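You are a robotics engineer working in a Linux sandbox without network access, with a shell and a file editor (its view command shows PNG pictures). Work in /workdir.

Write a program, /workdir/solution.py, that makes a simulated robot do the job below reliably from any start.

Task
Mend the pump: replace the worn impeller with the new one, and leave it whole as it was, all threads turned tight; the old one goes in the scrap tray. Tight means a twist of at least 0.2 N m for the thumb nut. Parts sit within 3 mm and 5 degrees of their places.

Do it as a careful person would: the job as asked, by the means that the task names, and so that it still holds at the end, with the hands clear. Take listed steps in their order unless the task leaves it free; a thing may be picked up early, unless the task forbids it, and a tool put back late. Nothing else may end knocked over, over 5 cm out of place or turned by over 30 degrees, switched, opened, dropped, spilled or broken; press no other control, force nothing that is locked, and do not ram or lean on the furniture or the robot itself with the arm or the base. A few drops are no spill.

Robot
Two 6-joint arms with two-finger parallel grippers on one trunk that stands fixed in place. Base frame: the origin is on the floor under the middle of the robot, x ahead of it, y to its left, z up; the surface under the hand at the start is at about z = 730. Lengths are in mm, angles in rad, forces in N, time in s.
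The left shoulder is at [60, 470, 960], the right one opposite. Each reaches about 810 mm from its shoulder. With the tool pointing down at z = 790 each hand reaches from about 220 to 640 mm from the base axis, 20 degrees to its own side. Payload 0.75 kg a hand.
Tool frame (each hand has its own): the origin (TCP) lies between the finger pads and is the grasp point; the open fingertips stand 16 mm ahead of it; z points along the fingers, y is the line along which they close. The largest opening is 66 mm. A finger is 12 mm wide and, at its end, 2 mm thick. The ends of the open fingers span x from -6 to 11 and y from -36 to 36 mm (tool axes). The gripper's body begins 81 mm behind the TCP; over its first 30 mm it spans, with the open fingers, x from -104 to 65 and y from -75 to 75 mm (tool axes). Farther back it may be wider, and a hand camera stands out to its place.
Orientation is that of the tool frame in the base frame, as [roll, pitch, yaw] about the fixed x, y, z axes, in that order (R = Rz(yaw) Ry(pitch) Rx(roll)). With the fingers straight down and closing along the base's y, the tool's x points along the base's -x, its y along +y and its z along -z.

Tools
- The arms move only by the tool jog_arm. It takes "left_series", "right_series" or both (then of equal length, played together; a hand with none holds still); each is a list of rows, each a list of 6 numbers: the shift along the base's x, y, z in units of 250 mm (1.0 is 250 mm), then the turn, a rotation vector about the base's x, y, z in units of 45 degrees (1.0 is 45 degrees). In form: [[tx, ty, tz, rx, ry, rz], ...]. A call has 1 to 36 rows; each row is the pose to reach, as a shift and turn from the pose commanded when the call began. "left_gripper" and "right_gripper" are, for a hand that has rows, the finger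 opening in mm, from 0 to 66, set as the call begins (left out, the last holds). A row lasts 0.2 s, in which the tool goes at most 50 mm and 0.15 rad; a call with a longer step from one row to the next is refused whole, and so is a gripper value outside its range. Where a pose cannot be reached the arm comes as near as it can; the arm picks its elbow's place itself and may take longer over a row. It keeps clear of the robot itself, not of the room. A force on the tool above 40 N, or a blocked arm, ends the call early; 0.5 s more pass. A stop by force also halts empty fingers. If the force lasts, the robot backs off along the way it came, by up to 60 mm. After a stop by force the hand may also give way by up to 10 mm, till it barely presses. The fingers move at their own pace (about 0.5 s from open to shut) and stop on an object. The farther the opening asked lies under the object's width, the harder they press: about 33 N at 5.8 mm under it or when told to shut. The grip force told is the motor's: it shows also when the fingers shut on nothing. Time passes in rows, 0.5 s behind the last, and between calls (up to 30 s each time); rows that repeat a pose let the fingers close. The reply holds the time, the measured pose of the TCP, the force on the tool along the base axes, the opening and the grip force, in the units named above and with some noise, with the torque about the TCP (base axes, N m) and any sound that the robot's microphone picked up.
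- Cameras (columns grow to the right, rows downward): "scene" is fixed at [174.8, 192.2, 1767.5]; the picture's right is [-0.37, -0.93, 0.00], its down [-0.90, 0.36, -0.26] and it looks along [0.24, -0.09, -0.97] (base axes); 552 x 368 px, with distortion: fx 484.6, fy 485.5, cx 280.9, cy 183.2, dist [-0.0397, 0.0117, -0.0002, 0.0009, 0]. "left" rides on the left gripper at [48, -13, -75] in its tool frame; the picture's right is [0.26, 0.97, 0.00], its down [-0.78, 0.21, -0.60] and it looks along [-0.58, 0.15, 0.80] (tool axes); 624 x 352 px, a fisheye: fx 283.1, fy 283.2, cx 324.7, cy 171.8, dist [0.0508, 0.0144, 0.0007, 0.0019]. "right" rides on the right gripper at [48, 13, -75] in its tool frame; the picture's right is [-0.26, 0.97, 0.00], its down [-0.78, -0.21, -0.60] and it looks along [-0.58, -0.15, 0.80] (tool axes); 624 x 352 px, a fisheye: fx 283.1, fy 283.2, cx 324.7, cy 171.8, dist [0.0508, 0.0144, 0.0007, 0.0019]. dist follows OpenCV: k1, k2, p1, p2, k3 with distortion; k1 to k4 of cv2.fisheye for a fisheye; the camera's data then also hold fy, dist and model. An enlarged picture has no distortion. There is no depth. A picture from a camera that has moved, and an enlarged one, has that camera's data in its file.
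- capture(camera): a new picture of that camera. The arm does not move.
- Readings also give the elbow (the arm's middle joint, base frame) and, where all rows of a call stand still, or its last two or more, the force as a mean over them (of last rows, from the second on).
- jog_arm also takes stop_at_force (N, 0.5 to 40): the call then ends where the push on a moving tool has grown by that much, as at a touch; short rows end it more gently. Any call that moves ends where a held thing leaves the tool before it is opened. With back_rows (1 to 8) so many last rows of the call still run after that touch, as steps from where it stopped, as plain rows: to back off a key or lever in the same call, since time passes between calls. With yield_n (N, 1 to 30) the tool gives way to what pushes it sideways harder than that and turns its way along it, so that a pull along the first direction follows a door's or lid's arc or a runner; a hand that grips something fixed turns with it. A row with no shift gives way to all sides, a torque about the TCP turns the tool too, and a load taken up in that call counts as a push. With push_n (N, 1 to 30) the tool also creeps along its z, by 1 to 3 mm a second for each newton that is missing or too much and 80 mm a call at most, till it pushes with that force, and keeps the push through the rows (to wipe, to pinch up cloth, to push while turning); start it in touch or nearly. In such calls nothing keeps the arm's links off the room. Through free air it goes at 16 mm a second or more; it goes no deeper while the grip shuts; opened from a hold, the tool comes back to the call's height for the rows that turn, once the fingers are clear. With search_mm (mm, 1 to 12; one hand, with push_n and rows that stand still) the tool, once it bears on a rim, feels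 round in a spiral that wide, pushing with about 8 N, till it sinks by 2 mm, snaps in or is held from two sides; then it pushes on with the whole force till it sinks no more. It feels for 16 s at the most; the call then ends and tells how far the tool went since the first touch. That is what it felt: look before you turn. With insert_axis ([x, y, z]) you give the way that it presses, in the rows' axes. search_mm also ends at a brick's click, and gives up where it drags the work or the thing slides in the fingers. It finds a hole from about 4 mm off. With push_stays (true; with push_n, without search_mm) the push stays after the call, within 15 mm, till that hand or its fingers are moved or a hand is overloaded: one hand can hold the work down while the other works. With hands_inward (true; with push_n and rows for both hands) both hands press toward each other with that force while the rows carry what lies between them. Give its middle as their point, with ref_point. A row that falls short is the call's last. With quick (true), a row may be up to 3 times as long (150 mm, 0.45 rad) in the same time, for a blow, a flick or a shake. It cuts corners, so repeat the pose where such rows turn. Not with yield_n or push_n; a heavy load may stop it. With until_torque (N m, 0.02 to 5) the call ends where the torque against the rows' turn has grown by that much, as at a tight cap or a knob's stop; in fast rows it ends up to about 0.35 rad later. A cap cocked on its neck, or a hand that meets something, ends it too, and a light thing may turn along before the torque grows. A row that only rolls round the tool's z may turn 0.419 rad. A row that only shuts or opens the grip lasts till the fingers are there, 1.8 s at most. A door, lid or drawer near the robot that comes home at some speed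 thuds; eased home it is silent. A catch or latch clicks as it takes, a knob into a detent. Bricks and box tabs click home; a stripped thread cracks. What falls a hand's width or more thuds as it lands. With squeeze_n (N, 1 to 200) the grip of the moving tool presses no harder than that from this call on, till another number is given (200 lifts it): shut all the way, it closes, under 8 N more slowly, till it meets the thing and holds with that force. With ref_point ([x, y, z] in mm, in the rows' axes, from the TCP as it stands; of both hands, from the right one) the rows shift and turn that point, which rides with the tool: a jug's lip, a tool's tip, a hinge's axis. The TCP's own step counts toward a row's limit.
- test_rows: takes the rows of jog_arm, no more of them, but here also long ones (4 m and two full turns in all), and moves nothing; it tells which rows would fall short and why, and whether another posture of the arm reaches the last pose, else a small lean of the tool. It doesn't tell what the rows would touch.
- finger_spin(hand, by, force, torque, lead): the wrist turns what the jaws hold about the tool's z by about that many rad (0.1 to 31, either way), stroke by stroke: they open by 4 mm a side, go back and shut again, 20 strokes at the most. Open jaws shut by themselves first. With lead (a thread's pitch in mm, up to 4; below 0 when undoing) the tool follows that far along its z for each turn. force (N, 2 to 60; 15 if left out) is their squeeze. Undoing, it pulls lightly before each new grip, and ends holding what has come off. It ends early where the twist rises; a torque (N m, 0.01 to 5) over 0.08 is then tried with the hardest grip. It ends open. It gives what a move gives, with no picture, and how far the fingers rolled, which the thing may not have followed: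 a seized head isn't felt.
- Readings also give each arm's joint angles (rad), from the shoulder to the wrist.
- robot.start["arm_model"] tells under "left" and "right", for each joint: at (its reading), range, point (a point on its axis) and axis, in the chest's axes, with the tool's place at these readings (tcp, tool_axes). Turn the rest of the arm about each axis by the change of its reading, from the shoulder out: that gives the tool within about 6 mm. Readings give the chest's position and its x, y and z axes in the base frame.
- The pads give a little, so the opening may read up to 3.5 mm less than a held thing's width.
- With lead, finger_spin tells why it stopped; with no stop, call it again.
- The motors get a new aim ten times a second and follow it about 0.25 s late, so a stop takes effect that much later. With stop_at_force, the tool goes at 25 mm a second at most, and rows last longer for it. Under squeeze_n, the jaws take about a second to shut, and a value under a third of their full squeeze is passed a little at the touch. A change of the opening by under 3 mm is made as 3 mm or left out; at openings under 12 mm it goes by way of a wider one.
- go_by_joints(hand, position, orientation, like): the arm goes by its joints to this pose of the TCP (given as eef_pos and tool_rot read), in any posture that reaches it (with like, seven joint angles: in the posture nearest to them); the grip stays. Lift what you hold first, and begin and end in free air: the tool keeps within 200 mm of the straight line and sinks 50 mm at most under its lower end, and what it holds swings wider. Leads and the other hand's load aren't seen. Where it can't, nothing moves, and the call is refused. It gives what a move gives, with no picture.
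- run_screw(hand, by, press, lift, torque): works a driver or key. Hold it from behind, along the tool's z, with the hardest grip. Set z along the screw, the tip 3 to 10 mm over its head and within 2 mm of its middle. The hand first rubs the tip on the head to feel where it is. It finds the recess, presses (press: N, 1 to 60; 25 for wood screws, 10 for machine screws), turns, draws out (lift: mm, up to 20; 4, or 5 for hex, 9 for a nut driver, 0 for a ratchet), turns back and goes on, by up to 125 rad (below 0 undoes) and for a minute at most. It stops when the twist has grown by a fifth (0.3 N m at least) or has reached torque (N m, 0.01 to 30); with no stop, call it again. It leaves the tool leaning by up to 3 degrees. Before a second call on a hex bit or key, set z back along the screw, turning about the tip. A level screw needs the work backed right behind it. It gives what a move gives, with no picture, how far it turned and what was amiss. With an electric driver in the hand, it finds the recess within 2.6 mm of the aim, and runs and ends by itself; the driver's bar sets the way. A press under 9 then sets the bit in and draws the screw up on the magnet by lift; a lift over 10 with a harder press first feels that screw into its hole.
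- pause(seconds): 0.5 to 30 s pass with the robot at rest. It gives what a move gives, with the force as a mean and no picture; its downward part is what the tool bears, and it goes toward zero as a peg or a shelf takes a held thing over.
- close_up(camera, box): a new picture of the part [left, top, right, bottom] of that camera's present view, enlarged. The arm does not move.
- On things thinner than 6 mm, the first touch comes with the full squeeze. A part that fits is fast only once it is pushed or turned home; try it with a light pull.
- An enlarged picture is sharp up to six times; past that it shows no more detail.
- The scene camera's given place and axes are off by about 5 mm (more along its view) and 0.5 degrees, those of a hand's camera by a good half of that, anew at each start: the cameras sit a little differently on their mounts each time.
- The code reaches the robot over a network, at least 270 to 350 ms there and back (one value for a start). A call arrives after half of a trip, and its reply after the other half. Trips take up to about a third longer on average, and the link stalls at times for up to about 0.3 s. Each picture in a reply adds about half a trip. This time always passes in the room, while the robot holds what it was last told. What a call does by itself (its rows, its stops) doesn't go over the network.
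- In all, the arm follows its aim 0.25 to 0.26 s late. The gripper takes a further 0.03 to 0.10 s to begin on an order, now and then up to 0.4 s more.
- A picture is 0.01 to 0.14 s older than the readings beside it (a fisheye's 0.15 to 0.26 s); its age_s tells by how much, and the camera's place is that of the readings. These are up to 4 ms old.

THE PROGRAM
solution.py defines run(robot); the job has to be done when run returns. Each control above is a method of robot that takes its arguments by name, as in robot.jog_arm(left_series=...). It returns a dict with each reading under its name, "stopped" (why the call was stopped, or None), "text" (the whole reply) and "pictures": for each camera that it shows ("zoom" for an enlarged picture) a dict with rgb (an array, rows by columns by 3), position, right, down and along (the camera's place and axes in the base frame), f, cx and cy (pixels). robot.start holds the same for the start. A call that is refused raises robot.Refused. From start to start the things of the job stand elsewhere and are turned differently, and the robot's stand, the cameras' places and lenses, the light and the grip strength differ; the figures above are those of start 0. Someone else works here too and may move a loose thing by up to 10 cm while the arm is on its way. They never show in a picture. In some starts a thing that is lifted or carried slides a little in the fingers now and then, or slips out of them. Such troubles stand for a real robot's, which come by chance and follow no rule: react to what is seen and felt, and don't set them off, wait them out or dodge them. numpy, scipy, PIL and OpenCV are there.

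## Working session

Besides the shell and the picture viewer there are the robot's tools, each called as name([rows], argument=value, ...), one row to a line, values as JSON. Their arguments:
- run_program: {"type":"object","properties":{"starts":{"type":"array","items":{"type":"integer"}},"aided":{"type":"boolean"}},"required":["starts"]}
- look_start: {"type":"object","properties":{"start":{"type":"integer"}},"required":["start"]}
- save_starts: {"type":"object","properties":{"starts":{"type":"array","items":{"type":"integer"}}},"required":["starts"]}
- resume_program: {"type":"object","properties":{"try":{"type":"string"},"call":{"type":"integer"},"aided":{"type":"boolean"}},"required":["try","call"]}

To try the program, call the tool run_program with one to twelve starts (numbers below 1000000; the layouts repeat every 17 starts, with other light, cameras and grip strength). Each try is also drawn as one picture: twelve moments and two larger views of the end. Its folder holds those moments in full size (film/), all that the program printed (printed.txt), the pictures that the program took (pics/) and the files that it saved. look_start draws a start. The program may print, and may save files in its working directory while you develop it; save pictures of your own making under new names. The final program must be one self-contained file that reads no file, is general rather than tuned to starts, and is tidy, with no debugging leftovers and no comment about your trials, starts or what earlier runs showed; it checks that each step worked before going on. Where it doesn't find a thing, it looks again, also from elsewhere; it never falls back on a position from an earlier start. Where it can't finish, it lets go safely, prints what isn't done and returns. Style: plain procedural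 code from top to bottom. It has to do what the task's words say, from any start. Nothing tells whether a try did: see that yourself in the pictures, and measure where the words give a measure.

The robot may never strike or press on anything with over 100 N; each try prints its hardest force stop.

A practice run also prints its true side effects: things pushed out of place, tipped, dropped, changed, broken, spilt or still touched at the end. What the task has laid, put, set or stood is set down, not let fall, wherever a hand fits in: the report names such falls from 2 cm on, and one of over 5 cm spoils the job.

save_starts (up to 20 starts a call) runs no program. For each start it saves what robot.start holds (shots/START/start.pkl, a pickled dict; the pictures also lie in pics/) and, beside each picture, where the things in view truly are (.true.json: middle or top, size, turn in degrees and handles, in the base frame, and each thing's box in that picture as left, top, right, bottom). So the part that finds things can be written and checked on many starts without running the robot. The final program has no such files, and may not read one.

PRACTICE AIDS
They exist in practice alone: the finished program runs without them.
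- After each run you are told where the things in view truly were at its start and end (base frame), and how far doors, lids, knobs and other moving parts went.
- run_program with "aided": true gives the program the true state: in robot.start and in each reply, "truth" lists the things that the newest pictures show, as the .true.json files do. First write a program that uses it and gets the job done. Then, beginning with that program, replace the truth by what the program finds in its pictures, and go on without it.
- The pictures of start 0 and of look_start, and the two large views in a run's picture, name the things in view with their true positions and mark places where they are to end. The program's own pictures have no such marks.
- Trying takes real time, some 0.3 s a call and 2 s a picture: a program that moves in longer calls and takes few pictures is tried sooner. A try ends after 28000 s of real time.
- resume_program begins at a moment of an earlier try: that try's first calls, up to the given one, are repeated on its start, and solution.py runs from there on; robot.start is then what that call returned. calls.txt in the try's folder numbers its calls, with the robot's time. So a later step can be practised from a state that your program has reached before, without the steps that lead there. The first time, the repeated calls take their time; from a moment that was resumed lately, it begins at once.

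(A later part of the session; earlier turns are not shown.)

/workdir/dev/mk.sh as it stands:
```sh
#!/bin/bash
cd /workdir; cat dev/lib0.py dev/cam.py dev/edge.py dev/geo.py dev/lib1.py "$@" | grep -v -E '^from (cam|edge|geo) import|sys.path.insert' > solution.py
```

```bash
cd /workdir && ls && wc -l src/*.py dev2/*.py && cat dev2/mk.sh dev2/full.py dev2/wrap.py
```

```text
dev
dev2
pics
runs
shots
solution.py
src
src_old1
src_old2
start0
v.png
    87 src/p1_geometry.py
    89 src/p2_solids.py
   160 src/p3_things.py
   163 src/p4_vision.py
   226 src/p5_arms.py
   242 src/p6_looking.py
   325 src/p7_handling.py
   139 src/p8_job.py
     2 dev2/full.py
    26 dev2/h1.py
    14 dev2/mont.py
    88 dev2/off.py
     8 dev2/ov.py
     8 dev2/t1.py
    20 dev2/t10.py
     7 dev2/t11.py
    11 dev2/t12.py
    16 dev2/t2.py
    21 dev2/t3.py
    16 dev2/t4.py
    11 dev2/t5.py
    17 dev2/t6.py
    13 dev2/t7.py
    13 dev2/t8.py
     6 dev2/t9.py
   126 dev2/wrap.py
    21 dev2/x1.py
    28 dev2/x10.py
    25 dev2/x2.py
    32 dev2/x3.py
    55 dev2/x4.py
    45 dev2/x5.py
    51 dev2/x6.py
    30 dev2/x7.py
    24 dev2/x8.py
    21 dev2/x9.py
  2186 total
#!/bin/bash
cd /workdir; cat src/p*.py dev2/wrap.py "$@" > solution.py; python3 -c "import ast;ast.parse(open('/workdir/solution.py').read())"

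run = dev_main(run)


# ================================================================ DEV ONLY
import pickle, time, traceback, os, copy
np.set_printoptions(precision=2, suppress=True, linewidth=170)
LOG, FITS = [], []
DEV = Record(n=0, t=0, fits=0, draw=False, last=None, bench=None)
D6 = np.array([1, 1, 1, 57.3, 57.3, 57.3])


class Proxy:
    def __init__(s, robot):
        s.r = robot; s.start = robot.start; s.Refused = robot.Refused
        s.note('start', {}, robot.start)
    def note(s, name, kw, r):
        DEV.t = r.get('t', DEV.t); DEV.last = r
        d = {k: v for k, v in r.items() if k not in ('pictures',)}
        d['pictures'] = {c: {k: v for k, v in p.items() if k != 'rgb'} for c, p in r.get('pictures', {}).items()}
        for p in r.get('pictures', {}).values(): p['n'] = DEV.n
        LOG.append(dict(n=DEV.n, name=name, kw=kw, r=d))
        if r.get('stopped'): say('STOP', r['stopped'])
        for line in r.get('text', '').split('\n'):
            if name != 'start' and any(w in line for w in ('sound', 'reach', 'heard', 'slip', 'slid', 'left the')): say('TEXT', line)
    def __getattr__(s, name):
        if name.startswith('__'): raise AttributeError(name)
        f = getattr(s.r, name)
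        def g(**kw):
            r = f(**kw); DEV.n += 1; s.note(name, kw, r); return r
        return g


def say(*a):
    with open('dev.txt', 'a') as f: print('[%d %.0fs]' % (DEV.n, DEV.t), *a, file=f)


def tr(name):
    name = name.split()[-1] if 'impeller' not in name else name
    return [(*t['centre'], t['yaw'], t['tilt']) for t in DEV.last.get('truth', []) if 'centre' in t and t['name'].endswith(name)]


def p6(T):
    return '(%.1f %.1f %.1f | h %.1f tilt %.1f %.1f)' % (*T[:3, 3], np.degrees(heading_of(T) if T[2, 2] > 0 else np.arctan2(-T[1, 0], -T[0, 0])), *np.degrees(T[:2, 2]))


_make_view = make_view
def make_view(picture, *a, **k):
    v = _make_view(picture, *a, **k); v.n = picture.get('n', 0); return v


_fit = fit
def fit(view, thing, others, spread, reach=12, find_edges=visible_edges):
    r = _fit(view, thing, others, spread, reach, find_edges); DEV.fits += 1
    name = getattr(thing, 'name', 'fingers')
    say('  fit', DEV.fits, name, 'share %.2f n %d' % (r.share, r.count), p6(r.pose), 'moved', difference(r.pose, thing.pose) * D6, tr(name) or '')
    b = DEV.bench
    if b is not None and name != 'fingers':
        FITS.append(dict(k=DEV.fits, n=view.n, name=name, pose=thing.pose.copy(), spread=spread, reach=reach, view=view.pose.copy(), result=r, truth=tr(name),
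                         fingers=[(f.pose.copy()) for f in view.hiding if f.name == 'fingers'], widths=(b.left.width, b.right.width), held=[a.held and a.held.name for a in (b.left, b.right)],
                         state={t.name: (None if t.pose is None else t.pose.copy(), t.seated, getattr(t, 'seat', np.eye(4)).copy()) for t in [b.pump, b.tray, *b.parts]}))
    return r


def _st(arm): return 'F %s T %s w %.1f %.0f' % (arm.force, arm.torque, arm.width, arm.squeeze)
_move, _settle, _roll, _feel, _setf, _cal, _mb = move, settle, roll, feel_for_hole, set_fingers, calibrate, make_bench
def make_bench(robot):
    DEV.bench = _mb(robot); return DEV.bench
def move(arm, goal, *a, **k):
    r = _move(arm, goal, *a, **k)
    say('    move', arm.side, p6(goal), 'off', -difference(goal, tool_pose(arm)) * D6, _st(arm))
    return r
def settle(arm, goal, *a, **k):
    n = DEV.n; r = _settle(arm, goal, *a, **k)
    say('    settle', DEV.n - n, 'off', -difference(goal, tool_pose(arm)) * D6, 'trim', arm.trim * 1e3)
    return r
def roll(arm, end, opening=None, **k):
    r = _roll(arm, end, opening, **k); say('    roll %.3f at %.3f' % (end, arm.joints[5]), opening, tool_pose(arm)[:3, 3] - DEV.bench.pump.pose[:3, 3], _st(arm)); return r
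def feel_for_hole(arm, goal, *a):
    r = _feel(arm, goal, *a); say('    FEEL', a, 'off', -difference(goal, tool_pose(arm)) * D6, _st(arm)); return r
def set_fingers(arm, opening, *a):
    r = _setf(arm, opening, *a); say('    fingers', opening, _st(arm)); return r
def calibrate(arm, bench):
    _cal(arm, bench); say('calib', arm.side, np.degrees(arm.offsets), arm.shift, difference(arm.mount, arm.given_mount) * D6)


def _traced(name):
    f = globals()[name]
    def g(*a, **k):
        say(name.upper(), *[getattr(x, 'name', None) or x.side for x in a if hasattr(x, 'name') or hasattr(x, 'side')])
        try: return f(*a, **k)
        except RuntimeError as e:
            if not hasattr(e, 'told'): say('TROUBLE in', name, e); e.told = 1
            raise
    globals()[name] = g
for _n in ('pick', 'park', 'scrap', 'insert', 'install', 'undo', 'tighten', 'search', 'set_down', 'check_grasp', 'spot_from_afar', 'spot_from_hand', 'recover', 'is_on_seat', 'press_home', 'pull_tight', 'fasten', 'take_off', 'take_off_nut', 'survey', 'withdraw'):
    if _n in globals(): _traced(_n)


def checkpoint(tag, bench):
    keep = bench.robot
    for a in (bench, bench.left, bench.right): a.robot = None
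    pickle.dump((DEV.n, bench), open('state_%s.pkl' % tag, 'wb'))
    for a in (bench, bench.left, bench.right): a.robot = keep
    say('CHECKPOINT', tag, 'call', DEV.n)


_attempt = attempt
def attempt(bench, step, *a):
    DEV.step = getattr(DEV, 'step', -1) + 1
    checkpoint('%02d' % DEV.step, bench)
    return _attempt(bench, step, *a)


def restore(path, robot):
    DEV.n, bench = pickle.load(open(path, 'rb'))
    for a in (bench, bench.left, bench.right): a.robot = robot
    DEV.bench = bench
    return bench


def dev_main(main):
    def run(robot):
        try: main(Proxy(robot))
        except Exception:
            say(traceback.format_exc()); print(traceback.format_exc()[-400:])
        finally: pickle.dump(LOG, open('log.pkl', 'wb')); pickle.dump(FITS, open('fits.pkl', 'wb'))
    return run
```

```bash
cd /workdir && cat src/p1*.py src/p2*.py src/p3*.py
```

```text
"""Mends the coolant pump: opens it, swaps the impeller, and builds it up again.

Lengths are in mm and angles in rad. A pose is a 4 x 4 matrix. Things are found by fitting
the edges of simple solid models to the pictures; the same fits calibrate each arm.
"""
from types import SimpleNamespace as Record

import cv2
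import numpy as np
from scipy.optimize import least_squares
from scipy.spatial import ConvexHull, cKDTree

UP = np.array([0.0, 0.0, 1.0])


def altered(record, **changes):
    return Record(**{**vars(record), **changes})


# ---------------------------------------------------------------- poses

def rotation(vector):
    return cv2.Rodrigues(np.array(vector, float))[0]


def rotation_vector(matrix):
    skew = np.array([matrix[2, 1] - matrix[1, 2], matrix[0, 2] - matrix[2, 0], matrix[1, 0] - matrix[0, 1]]) / 2
    return skew if np.trace(matrix) > 2.9999 else cv2.Rodrigues(np.array(matrix))[0].ravel()


def make_pose(position=(0, 0, 0), axes=np.eye(3)):
    pose = np.eye(4)
    pose[:3, :3], pose[:3, 3] = axes, position
    return pose


def upright(position, heading=0.0):
    return make_pose(position, rotation(heading * UP))


def heading_of(pose):
    return np.arctan2(pose[1, 0] - pose[0, 1], pose[0, 0] + pose[1, 1])


def tilt_of(pose):
    return np.arccos(min(pose[2, 2], 1.0))


def inverse(pose):
    return make_pose(-pose[:3, 3] @ pose[:3, :3], pose[:3, :3].T)


def carried(pose, points):
    return np.asarray(points, float) @ pose[:3, :3].T + pose[:3, 3]


def nudged(pose, change):
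    """The pose shifted by change[:3] and turned about its own origin by change[3:]."""
    return make_pose(pose[:3, 3] + change[:3], rotation(change[3:]) @ pose[:3, :3])


def raised(pose, height):
    return make_pose(pose[:3, 3] + height * UP, pose[:3, :3])


def difference(goal, pose):
    """The change that nudges pose into goal."""
    return np.r_[goal[:3, 3] - pose[:3, 3], rotation_vector(goal[:3, :3] @ pose[:3, :3].T)]


def length(vectors):
    return np.linalg.norm(vectors, axis=-1)


def unit(vectors):
    return vectors / (length(vectors)[..., None] + 1e-12)


def wrapped(angle):
    return (angle + np.pi) % (2 * np.pi) - np.pi


def circle(radius, count, first=0.0):
    angles = first + np.arange(count) * 2 * np.pi / count
    return radius * np.c_[np.cos(angles), np.sin(angles)]


# ---------------------------------------------------------------- solids and rays

def tube(radius, low, high, colour, hole=0.0, at=(0, 0), edges=True, shade=0.6):
    """An upright tube or disc; shade says how bright its flank looks beside its top."""
    return Record(planes=None, radius=radius, low=low, high=high, hole=hole, at=np.array(at, float),
                  colour=colour, edges=edges, shade=shade)


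def hull(points, colour=None):
    """A convex solid. One without a colour only hides what lies behind it."""
    planes = np.unique(ConvexHull(points).equations.round(5), axis=0)
    return Record(planes=planes, colour=colour, edges=False, shade=0.6)


def box(x, y, z, colour=None, edges=True):
    solid = hull([(a, b, c) for a in x for b in y for c in z], colour)
    solid.corners = np.array([(x[0], y[0]), (x[1], y[0]), (x[1], y[1]), (x[0], y[1])], float)
    solid.low, solid.high, solid.edges = z[0], z[1], edges and colour is not None
    return solid


def first_hit(solid, eye, rays):
    """How far each ray goes till it meets the solid, and whether it meets a level face."""
    with np.errstate(all="ignore"):
        if solid.planes is not None:
            slope = rays @ solid.planes[:, :3].T
            reach = -(solid.planes[:, :3] @ eye + solid.planes[:, 3]) / slope
            entries = np.where(slope < 0, reach, -np.inf)
            enter, leave = entries.max(1), np.where(slope >= 0, reach, np.inf).min(1)
            level = np.abs(solid.planes[entries.argmax(1), 2]) > 0.9
        else:
            offset = eye[:2] - solid.at
            square, along = (rays[:, :2] ** 2).sum(1), rays[:, :2] @ offset
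            outer, inner = (np.sqrt(along ** 2 - square * (offset @ offset - radius ** 2))
                            for radius in (solid.radius, solid.hole))
            faces = np.array([solid.low - eye[2], solid.high - eye[2]])[:, None] / rays[:, 2]
            enter = np.maximum(faces.min(0), (-along - outer) / square)
            leave = np.minimum(faces.max(0), (-along + outer) / square)
            enter = np.where(np.abs(enter * square + along) < inner, (-along + inner) / square, enter)
            level = enter == faces.min(0)
        return np.where((enter < leave) & (enter > 0), enter, np.inf), level


def cast(things, eye, rays):
    """The distance and the expected colour along each ray; NaN where the colour is unknown."""
    nearest, colours = np.full(len(rays), np.inf), np.full((len(rays), 3), np.nan)
    for thing in things:
        local_eye, local_rays = carried(inverse(thing.pose), eye), rays @ thing.pose[:3, :3]
        for solid in thing.solids:
            distance, level = first_hit(solid, local_eye, local_rays)
            closer = distance < nearest
            nearest[closer] = distance[closer]
            colours[closer] = np.outer(np.where(level[closer], 1.0, solid.shade), solid.colour or [np.nan] * 3)
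    return nearest, colours


def line_points(start, end, count):
    """Rows of a point on the line and the line's direction."""
    start, end = np.array(start, float), np.array(end, float)
    points = start + np.outer((np.arange(count) + 0.5) / count, end - start)
    return np.c_[points, np.tile(unit(end - start), (count, 1))]


def outline(solids, eye):
    """Rows of point and direction on all edges of the solids, and on their flanks as seen from the eye."""
    rows = []
    for solid in (solid for solid in solids if solid.edges):
        if solid.planes is not None:
            for start, end in zip(solid.corners, np.roll(solid.corners, -1, 0)):
                count = int(np.clip(length(end - start) / 3, 2, 30))
                rows += [line_points([*start, z], [*end, z], count) for z in (solid.low, solid.high)]
            continue
        rims = [(solid.radius, solid.high), (solid.hole, solid.high)]
        if solid.high - solid.low > 0.5:
            rims += [(solid.radius, solid.low), (solid.hole, solid.low)]
        for radius, z in rims:
            if radius:
                ring = circle(1, 4 if radius < 2.5 else 20 if radius < 7 else 40 if radius < 22 else 72)
                level = np.ones(len(ring))
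                rows.append(np.c_[solid.at + radius * ring, z * level, -ring[:, 1], ring[:, 0], 0 * level])
        view = eye[:2] - solid.at
        if length(view) > 1.05 * solid.radius and solid.high - solid.low > 5:
            for side in (1, -1):
                angle = np.arctan2(view[1], view[0]) + side * np.arccos(solid.radius / length(view))
                flank = solid.at + circle(solid.radius, 1, angle)[0]
                rows.append(line_points([*flank, solid.low], [*flank, solid.high], 6))
    return np.vstack(rows)


# ---------------------------------------------------------------- the things of the job

WOOD, GREEN, BRASS, GREY = (205, 175, 125), (45, 85, 68), (215, 160, 45), (180, 178, 180)
DARK, STEEL, MESH, RED = (55, 53, 55), (225, 222, 218), (150, 148, 142), (165, 40, 38)
BROWN, SHADED_BRASS = (105, 68, 45), (120, 88, 28)
BOARD_TOP = 742.0
STUD_SPACING = 66.0
STUD_TOP = 120.0
SHAFT_TOP = 108.0
NUT_TIGHT, NUT_FREE = 108.0, 114.0


def make_thing(name, solids, radius, face, headings=1, shiny=False):
    """A thing's origin is the middle of its foot, and face the height of what shows most from above.

    headings says at how many turns, within half a circle, it has to be looked for.
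    """
    return Record(name=name, solids=solids, radius=radius, face=face, headings=headings, shiny=shiny,
                  pose=None, seat=None, seated=False)


def make_part(thing, seat, entry, width, pinch, seated=True):
    """A part of the pump: its foot meets its guide at the height entry; it is gripped at the height pinch."""
    return altered(thing, seat=make_pose(seat), seated=seated, entry=entry, width=width, pinch=pinch)


def make_pump():
    solids = [box((-59.6, 59.6), (-79.5, 79.5), (0, 8.3), GREEN), tube(50, 8, 75, GREEN, edges=False),
              tube(55.8, 74, 98, GREEN, 46.2), tube(46.2, 74, 76, GREY, edges=False), tube(4, 76, SHAFT_TOP, STEEL),
              box((-68, -30), (-27, 27), (18, 62)), box((30, 82), (-44, -16), (74, 102)),
              box((55, 65), (-245, -235), (0, 16))]
    for side in (1, -1):
        solids += [box((-12, 12), (side * 50, side * 78), (84, 98), GREEN, False),
                   tube(3, 98, STUD_TOP - 0.4, STEEL, at=(0, side * STUD_SPACING))]
        for end in (1, -1):
            solids += [tube(4.7, 8.3, 11.8, STEEL, at=(end * 48, side * 68)),
                       box((end * 43, end * 68), (side * 80.5, side * 88), (0, 12)),
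                       box((end * 60.5, end * 68), (side * 62, side * 88), (0, 12))]
    return make_thing("pump", solids, 75, 110, 8)


def make_impeller(name, colour, seated):
    solids = [tube(40, 0, 3, colour, 4.5), tube(10, 3, 22, colour, 4.5)]
    return make_part(make_thing(name, solids, 44, 5), (0, 0, 78), SHAFT_TOP, 20, 18.5, seated)


def make_cap():
    solids = [tube(9.05, 0, 12, STEEL), tube(7, 13.9, 14, STEEL)]
    return make_part(make_thing("hub cap", solids, 12, 12, shiny=True), (0, 0, 100), SHAFT_TOP, 18, 8)


def make_cover():
    solids = [tube(55.9, 0, 5.8, GREY, 15.1), tube(21.8, 5.8, 24, GREY, 15.1)]
    for side in (1, -1):
        solids += [box((-10.9, 10.9), (side * 53, side * 77.8), (0, 5.8), GREY)]
    return make_part(make_thing("cover", solids, 62, 6, 12), (0, 0, 98), STUD_TOP, 44, 16)


def make_strainer():
    solids = [tube(26.9, 4, 32.7, DARK), tube(25.6, 4, 34, DARK, edges=False),
              box((-10.9, 10.9), (-77.8, 77.8), (0, 4), DARK)]
    for spot in [(0, 0), *circle(7, 6, np.radians(30)), *circle(13.5, 12), *circle(20, 18, np.radians(10))]:
        solids.append(tube(2.04, 34, 34.1, MESH, at=spot))
    return make_part(make_thing("strainer", solids, 58, 20, 12), (0, 0, 104), STUD_TOP, 54, 20)


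def make_nut(name, side):
    solids = [tube(12.75, 6.6, 15.5, BRASS, shade=0.9), tube(7, 0, 7, BRASS, edges=False), tube(3.4, 15.5, 16, SHADED_BRASS)]
    return make_part(make_thing(name, solids, 15, 16), (0, side * STUD_SPACING, NUT_TIGHT), STUD_TOP, 26, 11.5)


def make_tray():
    solids = [box((-58, 58), (-53, 53), (0, 4), RED, False)]
    for side in (1, -1):
        for x, y in (((-57, 57), (side * 56, side * 60)), ((side * 61, side * 65), (-52, 52))):
            solids += [box(x, y, (23, 25), RED), box(np.multiply(x, 0.95), np.multiply(y, 0.95), (0, 23), RED)]
    for solid in solids:
        solid.shade = 0.9
    return make_thing("scrap tray", solids, 75, 20, 8)


def make_fingers(width):
    solids = []
    for side in (1, -1):
        corners = [(-4, -1, 18), (11, -1, 18), (-4, 4, 18), (11, 4, 18), (-32, 4, -70), (28, 4, -70),
                   (-32, 36, -50), (28, 36, -50), (-32, 50, -80), (40, 50, -80), (40, 50, -45)]
        solids.append(hull([(x, side * (width / 2 + y), z) for x, y, z in corners]))
    return make_thing("fingers", solids, 0, 0)


def finger_edges(view, fingers, others):
    """The outline of the wide open fingers, which stand dark against what is behind them."""
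    lines = [((9.1, 35.86, 14), (17.1, 53.06, -26), 14), ((-1.8, 33.15, 14), (-17.25, 37.45, -29), 14),
             ((7.15, 33, 16), (0.45, 33, 16), 8)]
    rows = np.vstack([line_points(np.multiply(start, side), np.multiply(end, side), count)
                      for side in ((1, 1, 1), (1, -1, 1)) for start, end, count in lines])
    inside = np.c_[np.full(len(rows), 3), 37 * np.sign(rows[:, 1]), np.zeros(len(rows))]
    pixels, ahead, inside = (project(view, carried(fingers.pose, points))
                             for points in (rows[:, :3], rows[:, :3] + 0.1 * rows[:, 3:], inside))
    normals = unit(ahead - pixels) @ [[0, -1], [1, 0]]
    normals *= np.sign(((pixels - inside) * normals).sum(1))[:, None]
    return Record(points=rows[:, :3], normals=normals, steps=np.tile([1.0, 0, 0], (len(rows), 1)))


def make_bench(robot):
    """The arms and all things of the job, as they are before it."""
    ground = make_thing("board", [box((-2000, 2000), (-2000, 2000), (-12, 0), WOOD, False)], 0, 0)
    ground.pose = upright(BOARD_TOP * UP)
    bench = Record(robot=robot, left=make_arm(robot, "left"), right=make_arm(robot, "right"), ground=ground,
                   pump=make_pump(), tray=make_tray(), cap=make_cap(), cover=make_cover(), strainer=make_strainer(),
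                   worn=make_impeller("worn impeller", BROWN, True), new=make_impeller("new impeller", BRASS, False),
                   nuts=[make_nut("right thumb nut", -1), make_nut("left thumb nut", 1)])
    bench.arm, bench.missing = bench.left, None
    bench.parts = [bench.worn, bench.new, bench.cap, bench.cover, bench.strainer, *bench.nuts]
    return bench


def shifted_solid(solid, offset):
    moved = altered(solid, low=solid.low + offset[2], high=solid.high + offset[2])
    if solid.planes is None:
        moved.at = solid.at + offset[:2]
    else:
        moved.corners = solid.corners + offset[:2]
        moved.planes = np.c_[solid.planes[:, :3], solid.planes[:, 3] - solid.planes[:, :3] @ offset]
    return moved


def assembly(bench, but=None):
    """The pump with the parts that now sit on it, as one thing."""
    solids = bench.pump.solids + [shifted_solid(solid, part.seat[:3, 3]) for part in bench.parts
                                  if part.seated and part is not but for solid in part.solids]
    return altered(bench.pump, solids=solids)


def others(bench, thing):
    """All things with a known place but this one."""
    loose = [other for other in [bench.tray, *bench.parts] if not other.seated]
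    whole = [] if thing.name == "pump" else [assembly(bench, thing)]
    return [other for other in whole + loose if other.pose is not None and other.name != thing.name]


def put_pump(bench, pose):
    bench.pump.pose = pose
    for part in bench.parts:
        if part.seated:
            part.pose = pose @ part.seat


def top_points(thing):
    """Points round the top of each of the thing's solids."""
    rows = []
    for solid in thing.solids:
        if solid.planes is None:
            ring = solid.at + circle(solid.radius, 2 + int(solid.radius / 2))
        else:
            ring = np.linspace(solid.corners, np.roll(solid.corners, 1, 0), 8, endpoint=False).reshape(-1, 2)
        rows.append(np.c_[ring, np.full(len(ring), solid.high)])
    return carried(thing.pose, np.vstack(rows))
```

```bash
cd /workdir && cat src/p4*.py src/p5*.py
```

```text
# ---------------------------------------------------------------- pictures

TONE_MIX = np.array([[0.33, 0.33, 0.33], [0.9, 0, -0.9], [-0.75, 1.5, -0.75]])


def tone(colours):
    """Brightness and two hues, on a scale on which differences hardly depend on the light."""
    return np.log(colours + 20.0) @ TONE_MIX.T


def given_pose(picture):
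    left, _, right = np.linalg.svd(np.array([picture["right"], picture["down"], picture["along"]]).T)
    return make_pose(picture["position"], left @ right)


def make_view(picture, pose, hiding=()):
    """A picture with its lens, the camera's pose and the things known to stand in the way."""
    grain = 1 if picture.get("model") else 2
    image = cv2.GaussianBlur(picture["rgb"].astype(np.float32), (0, 0), 0.7 * grain)
    return Record(image=image, grain=grain, pose=pose, hiding=list(hiding), model=picture.get("model"),
                  focal=np.array([picture["f"], picture.get("fy", picture["f"])]),
                  middle=np.array([picture["cx"], picture["cy"]]), lens=np.array(picture.get("dist", [0.0] * 5)))


def project(view, points):
    local = carried(inverse(view.pose), points)
    if view.model == "fisheye":
        angle = np.arctan2(length(local[..., :2]), local[..., 2])
        flat = unit(local[..., :2]) * (angle * np.polyval([*view.lens[::-1], 1], angle ** 2))[..., None]
    else:
        flat = local[..., :2] / np.maximum(local[..., 2:], 1.0)
        square = np.minimum((flat ** 2).sum(-1, keepdims=True), 1.0)
        flat = flat * (1 + square * (view.lens[0] + square * view.lens[1]))
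    return flat * view.focal + view.middle


def in_picture(view, pixels, margin=4):
    return ((pixels > margin) & (pixels < np.array(view.image.shape[1::-1]) - 1 - margin)).all(-1)


def sample(image, pixels):
    return cv2.remap(image, pixels.astype(np.float32), None, cv2.INTER_LINEAR, borderMode=cv2.BORDER_REPLICATE)


def visible_edges(view, thing, others):
    """The thing's edge points that should show, each with its normal in the picture and its step in tone."""
    eye = view.pose[:3, 3]
    rows = outline(thing.solids, carried(inverse(thing.pose), eye))
    points, directions = carried(thing.pose, rows[:, :3]), rows[:, 3:] @ thing.pose[:3, :3].T
    pixels = project(view, points)
    normals = unit(project(view, points + 0.1 * directions) - pixels) @ [[0, -1], [1, 0]]
    aside = unit(np.cross(points - eye, directions))
    aside *= np.sign(((project(view, points + 0.1 * aside) - pixels) * normals).sum(1))[:, None]
    aside *= (1.5 * view.grain / view.focal[0] * length(points - eye))[:, None]
    rays = unit(np.vstack([points, points - aside, points + aside]) - eye)
    distance, colours = cast([thing, *others, *view.hiding], eye, rays)
    _, before, after = np.split(tone(colours), 3)
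    keep = (in_picture(view, pixels) & (distance[:len(points)] > length(points - eye) - 3)
            & (length(np.cross(unit(points - eye), directions)) > 0.2))
    if not thing.shiny:
        keep &= length(after - before) > 0.3
    return Record(points=rows[keep, :3], normals=normals[keep], steps=np.nan_to_num(after - before)[keep] * (not thing.shiny))


def likeness(seen, expected):
    """From 0 to 1: how well steps in tone agree with the expected ones. Where zero is expected, any step does."""
    along = np.clip((seen * unit(expected)).sum(-1), 0, None)
    agreement = along ** 2 / (length(seen) + 1e-6) / (0.5 * length(expected) + 1e-6)
    return np.tanh(np.where(length(expected) > 0, agreement, length(seen) / 0.15))


def match_edges(view, pixels, edges, reach):
    """For each edge point the likeliest edge in the picture along its normal, and the trust in it."""
    offsets = np.arange(-reach - 2, reach + 2.01, 0.5)
    profile = sample(view.image, pixels[:, None] + view.grain * offsets[:, None] * edges.normals[:, None])
    tones = tone(profile)
    slope = length(profile[:, 4:-2] - profile[:, 2:-4])
    before, here, after = slope[:, :-2], slope[:, 1:-1], slope[:, 2:]
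    offsets = offsets[4:-4]
    score = (likeness(tones[:, 7:-1] - tones[:, 1:-7], edges.steps[:, None])
             * ((here >= before) & (here > after)) * np.exp(-0.5 * (offsets / reach) ** 2))
    fine = offsets + 0.25 * np.clip((before - after) / np.minimum(before - 2 * here + after, -1e-6), -1, 1)
    best = np.arange(len(pixels)), score.argmax(1)
    return pixels + view.grain * fine[best][:, None] * edges.normals, np.where(score[best] > 0.15, score[best], 0)


def best_shift(view, pixels, edges, reach):
    """The shift of the whole outline in the picture at which it fits best."""
    span = view.grain * np.arange(-reach, reach + 0.01, 1.5)
    shifts = np.stack(np.meshgrid(span, span), -1).reshape(-1, 2)
    few = slice(None, None, len(pixels) // 300 + 1)
    before, after = (tone(sample(view.image, (pixels + side * view.grain * edges.normals)[few, None] + shifts))
                     for side in (-2, 2))
    return shifts[likeness(after - before, edges.steps[few, None]).mean(0).argmax()]


def fit(view, thing, others, spread, reach=12, find_edges=visible_edges):
    """Fits the thing's pose to the view; spread says how far each of its six numbers may be off.

    Gives the pose, its covariance, and the count and share of the expected edge points that were found.
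    """
    change, prior = np.zeros(6), np.diag(np.array(spread, float) ** -2)
    trial = altered(thing)
    for stage, window in enumerate((6, 4, 2.5, 2) if reach else (3, 2)):
        edges = find_edges(view, trial, others)
        if len(edges.points) < 12:
            return Record(pose=thing.pose, share=0.0, count=0, expected=0)
        pixels = project(view, carried(trial.pose, edges.points))
        if reach and stage == 0:
            pixels += best_shift(view, pixels, edges, reach)
        targets, trust = match_edges(view, pixels, edges, window)

        def misses(guess):
            shown = project(view, carried(nudged(thing.pose, guess), edges.points))
            return ((shown - targets) * edges.normals).sum(1) / view.grain

        for step in range(8):
            miss = misses(change)
            slopes = np.array([(misses(change + probe) - miss) / probe.max()
                               for probe in np.diag([0.01] * 3 + [1e-4] * 3)])
            scale = max(0.5, 2 * (window + reach * (stage == 0)) * 0.55 ** step)
            weighted = slopes * trust / (1 + (miss / scale) ** 2) ** 2
            information = weighted @ slopes.T + prior
            change = change - np.linalg.solve(information, weighted @ miss + prior @ change)
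        trial.pose = nudged(thing.pose, change)
    found = (trust > 0) & (np.abs(misses(change)) < 1)
    return Record(pose=trial.pose, covariance=np.linalg.inv(information), share=found.mean(), count=found.sum(),
                  expected=len(found))


def look_alikes(view, thing, ground, radius, headings):
    """Poses within radius of the thing's own where the view has its colours, the likeliest first."""
    eye, centre = view.pose[:3, 3], thing.pose[:3, 3]
    cell, half = thing.radius / 14, 19
    tile = min(radius, 0.2 * length(eye - centre))
    span = half + int(tile / cell) + 1
    steps = np.arange(-span, span + 1) * cell
    grid = np.stack([*np.meshgrid(steps, steps), np.full((len(steps),) * 2, thing.face)], -1)
    inner = slice(span - half, span + half + 1)
    image = cv2.GaussianBlur(view.image, (0, 0), 0.4 * cell * view.focal[0] / length(eye - centre))
    count = int(np.ceil((radius - tile) / (2 * tile)))
    found = []
    for index in np.ndindex(2 * count + 1, 2 * count + 1):
        middle = centre + 2 * tile * np.array([index[0] - count, index[1] - count, 0])
        pixels, rays = project(view, middle + grid), unit(middle + grid - eye)
        shown = in_picture(view, pixels, 0)
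        shown &= np.isinf(cast(view.hiding, eye, rays.reshape(-1, 3))[0]).reshape(shown.shape)
        if shown.sum() < 600:
            continue
        real = tone(sample(image, pixels)).astype(np.float32)
        real[~shown] = np.median(real[shown], 0)
        for heading in headings:
            trial = altered(thing, pose=upright(middle, heading))
            model = tone(cast([trial, ground], eye, rays[inner, inner].reshape(-1, 3))[1])
            model = np.nan_to_num(model - np.nanmean(model, 0)).astype(np.float32)
            model = cv2.GaussianBlur(model.reshape(2 * half + 1, -1, 3), (0, 0), 0.7)
            contrast = cv2.matchTemplate(real, model, cv2.TM_CCOEFF) / ((model ** 2).sum() + 1e-6)
            score = cv2.matchTemplate(real, model, cv2.TM_CCOEFF_NORMED) * np.clip(2 * contrast, 0, 1)
            row, column = np.unravel_index(score.argmax(), score.shape)
            found.append((score.max(), upright(middle + [steps[column + half], steps[row + half], 0], heading)))
    return [pose for score, pose in sorted(found, key=lambda item: -item[0]) if score > 0.3]


# ---------------------------------------------------------------- arms

JOINTS = [0, 1, 3, 4, 5, 6]
ROLL_LIMIT = 2.85
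WRIST_TO_TCP = 200.0
EASY_REACH = 590.0
FULL_REACH = 603.0


def read_pose(reply, side):
    roll, pitch, yaw = reply[side + "_tool_rot"]
    return make_pose(reply[side + "_eef_pos"], rotation([0, 0, yaw]) @ rotation([0, pitch, 0]) @ rotation([roll, 0, 0]))


def make_arm(robot, side):
    """An arm's model and state. offsets, shift and mount are what calibration finds."""
    model, sign = robot.start["arm_model"][side], 1 if side == "left" else -1
    chest = np.array(robot.start["chest position"])
    left, _, right = np.linalg.svd(np.array(model["tool_axes"]).T)
    tool, camera = read_pose(robot.start, side), given_pose(robot.start["pictures"][side])
    mount = make_pose([48.2, -12.7 * sign, -74.6], tool[:3, :3].T @ camera[:3, :3])
    arm = Record(robot=robot, side=side, sign=sign, zero=np.array(model["at"])[JOINTS],
                 points=np.array(model["point"])[JOINTS] + chest, axes=unit(np.array(model["axis"])[JOINTS]),
                 home=make_pose(model["tcp"] + chest, left @ right), given_mount=mount, mount=mount,
                 camera_shift=camera[:3, 3] - (tool @ mount)[:3, 3], offsets=np.zeros(6), shift=np.zeros(3),
                 trim=np.zeros(6), lens=robot.start["pictures"][side], calibrated=False, held=None, grasp=None,
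                 heard="")
    take_readings(arm, robot.start)
    arm.aim = arm.joints
    return arm


def forward(arm, joints):
    """The tool's pose at these joint angles, and its change with each of them."""
    pose, axes, points = np.eye(4), [], []
    for axis, point, angle in zip(arm.axes, arm.points, joints - arm.zero):
        axes.append(pose[:3, :3] @ axis)
        points.append(carried(pose, point))
        turn = rotation(axis * angle)
        pose = pose @ make_pose(point - turn @ point, turn)
    pose = pose @ arm.home
    return pose, np.c_[np.cross(axes, pose[:3, 3] - points), axes].T


def backward(arm, pose, joints):
    """The joint angles near the given ones that bring the tool nearest to the pose."""
    weights = np.array([1, 1, 1, 200, 200, 200])
    for _ in range(40):
        reached, slopes = forward(arm, joints)
        slopes = slopes * weights[:, None]
        step = np.linalg.solve(slopes.T @ slopes + np.eye(6), slopes.T @ (difference(pose, reached) * weights))
        joints = joints + step * min(1.0, 0.3 / (np.abs(step).max() + 1e-12))
        if np.abs(step).max() < 1e-5:
            break
    return joints


def tool_pose(arm, joints=None):
    """Where the tool truly is at these joint readings, or at the present ones."""
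    return make_pose(arm.shift) @ forward(arm, (arm.joints if joints is None else joints) + arm.offsets)[0]


def bearing(arm, position):
    away = position - arm.points[1] - arm.shift
    return np.arctan2(away[1], away[0])


def joints_for(arm, pose, near=None):
    """The joint readings at which the tool truly has the pose."""
    if near is None:
        outward = bearing(arm, pose[:3, 3])
        roll = wrapped(np.arctan2(-pose[1, 0], -pose[0, 0]) - outward)
        near = np.array([-arm.sign * outward, 0.4, 1.2, 0, 1.5, arm.sign * roll])
    return backward(arm, make_pose(-arm.shift) @ pose, near + arm.offsets) - arm.offsets


def hand_pose(position, heading, lean=0.0):
    """The tool pointing down, with the camera looking along heading and the fingers leant that way."""
    return make_pose(position, rotation(heading * UP) @ rotation([0, -lean, 0]) @ np.diag([-1.0, 1, -1]))


def needed_lean(arm, pose, reach):
    """How far the tool has to lean outward about its TCP for the wrist to be within reach."""
    for lean in np.arange(0, 0.7, 0.005):
        if length(carried(leant(arm, pose, lean), -WRIST_TO_TCP * UP) - arm.shift - arm.points[1]) <= reach:
            break
    return lean


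def leant(arm, pose, lean):
    outward = bearing(arm, pose[:3, 3])
    return nudged(pose, lean * np.array([0, 0, 0, np.sin(outward), -np.cos(outward), 0]))


def take_readings(arm, reply):
    side = arm.side
    arm.joints = backward(arm, read_pose(reply, side), np.array(reply[side + "_joint angles"])[JOINTS])
    arm.force, arm.torque = np.array(reply[side + "_ft_force"]), np.array(reply[side + "_torque"])
    arm.width, arm.squeeze = reply[side + "_grip_width"], reply[side + "_grip_force"]
    arm.heard += reply.get("heard") or ""
    if arm.held:
        arm.held.pose = tool_pose(arm) @ arm.grasp


def holds(arm, part):
    return abs(arm.width + 1.0 - part.width) < 3 and arm.squeeze > 10


def lead(arm, joints, way=0.0):
    """How far the aim has to lie from the joints to bear their sag and to move them the given way."""
    reach = length((forward(arm, joints)[0][:3, 3] - arm.points[1])[:2])
    sag = np.array([0, -0.051 * reach, -6.5, 0, 0, 0])
    friction = np.array([2.3, 8 + 0.027 * reach, 5.5, 2.3, 4.5, 2.5])
    return arm.trim + (sag + way * friction) / 1000


def anchor(arm):
    """Sets the robot's aim to a known pose, at which the arm stays where it is."""
    arm.aim = arm.joints + lead(arm, arm.joints)
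    pose = forward(arm, arm.aim)[0]
    angles = [np.arctan2(pose[2, 1], pose[2, 2]), -np.arcsin(pose[2, 0]), np.arctan2(pose[1, 0], pose[0, 0])]
    try:
        take_readings(arm, arm.robot.go_by_joints(hand=arm.side, position=pose[:3, 3].tolist(),
                                                  orientation=[float(angle) for angle in angles]))
    except arm.robot.Refused:
        arm.aim = arm.joints


def send(arm, changes, aim, opening=None, **options):
    """One call whose rows are these changes of pose, and which ends at the aim. Tells if a torque stopped it."""
    options[arm.side + "_series"] = (np.array(changes) / ([250] * 3 + [np.pi / 4] * 3)).tolist()
    if opening is not None:
        options[arm.side + "_gripper"] = float(np.clip(opening, 0, 66))
    reply = arm.robot.jog_arm(**options)
    take_readings(arm, reply)
    arm.aim = aim
    stop = reply["stopped"] or ("out of reach" if "out of reach" in reply["text"] else "")
    if stop:
        anchor(arm)
    if arm.held and not holds(arm, arm.held):
        raise RuntimeError("the %s slipped out of the fingers" % arm.held.name)
    if stop and "torque grew" not in stop:
        raise RuntimeError("the %s arm fell short: %s" % (arm.side, stop))
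    return bool(stop)


def play(arm, aims, opening=None):
    start, changes, turn = forward(arm, arm.aim)[0], [], np.zeros(3)
    for aim in aims:
        change = difference(forward(arm, aim)[0], start)
        turn = min((change[3:], change[3:] - 2 * np.pi * unit(change[3:])), key=lambda way: length(way - turn))
        changes.append(np.r_[change[:3], turn])
    send(arm, changes, aims[-1], opening)


def follow(arm, path, opening=None):
    """Moves through joint readings, leading each joint by its sag and friction. Tells which way each last went."""
    aims, passed, way = [], arm.joints, np.zeros(6)
    for joints in path:
        moving = np.abs(joints - passed) > 0.0004
        way, passed = np.where(moving, np.sign(joints - passed), way), np.where(moving, joints, passed)
        aims.append(joints + lead(arm, joints, way))
    aims += [aims[-1], passed + lead(arm, passed)]
    rows = [arm.aim]
    for aim in aims:
        step = difference(forward(arm, aim)[0], forward(arm, rows[-1])[0])
        rows += list(np.linspace(rows[-1], aim, 2 + int(max(length(step[:3]) / 48, length(step[3:]) / 0.145)))[1:])
    for first in range(1, len(rows), 30):
        play(arm, rows[first:first + 30], opening)
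    return way


def straight_path(arm, goal, step):
    """Joint readings that take the tool along a straight line to the goal, easing off at the end."""
    start, end = tool_pose(arm)[:3, 3], joints_for(arm, goal)
    turned = np.abs(end - arm.joints)
    rows = max(length(goal[:3, 3] - start) / step, (turned[0] + turned[3] + turned[5]) / 0.13, turned.max() / 0.1)
    rows = int(np.ceil(rows + 1e-6))
    shares = np.arange(1, rows + 1) / rows
    if rows > 1 and step > 10:
        shares = np.r_[0.4 / rows, shares[:-1], 1 - 0.3 / rows, 1]
    path = []
    for share in shares:
        joints = arm.joints + share * (end - arm.joints)
        pose = make_pose(start + share * (goal[:3, 3] - start), tool_pose(arm, joints)[:3, :3])
        path.append(joints_for(arm, pose, joints))
    return path


def move(arm, goal, step=35.0, opening=None, free=True):
    """Moves the tool straight to the goal by step mm a row. In free air what it misses by trims the aim."""
    path = straight_path(arm, leant(arm, goal, needed_lean(arm, goal, FULL_REACH)), step)
    way = follow(arm, path, opening)
    if free:
        arm.trim += 0.2 * np.abs(way) * np.clip(path[-1] - arm.joints, -0.01, 0.01)


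def settle(arm, goal, tolerance=0.6):
    """Brings the tool exactly to a goal close by, sparing the shoulder, whose friction is the largest."""
    weights, costs = np.array([1, 1, 0.6, 60, 60, 60]), np.diag([5.0, 200, 20, 5, 5, 5])
    for _ in range(4):
        miss = difference(goal, tool_pose(arm))
        if length(miss[:2]) < tolerance and abs(miss[2]) < 2 * tolerance and length(miss[3:]) < 0.012:
            return
        slopes = forward(arm, arm.joints + arm.offsets)[1] * weights[:, None]
        step = np.linalg.solve(slopes.T @ slopes + costs ** 2, slopes.T @ (miss * weights))
        if abs(step[1]) < 0.0015:
            slopes[:, 1] = 0
            step = np.linalg.solve(slopes.T @ slopes + costs ** 2, slopes.T @ (miss * weights))
        target = arm.joints + step
        way = follow(arm, [target])
        arm.trim += 0.2 * np.abs(way) * np.clip(target - arm.joints, -0.004, 0.004)


def set_fingers(arm, opening, rows=3):
    send(arm, np.zeros((rows, 6)), arm.aim, opening)


def roll(arm, end, opening=None, step=0.41, **options):
    """Sets the fingers, waits for them, and turns the last joint alone to the angle end, by step a row."""
    angle = end - arm.aim[5]
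    axis = forward(arm, arm.aim)[1][3:, 5]
    shares = np.r_[np.zeros(0 if opening is None else 3), np.linspace(0, 1, int(abs(angle) / step) + 2)[1:]]
    return send(arm, np.outer(shares, np.r_[0, 0, 0, angle * axis]), np.r_[arm.aim[:5], end], opening, **options)
```

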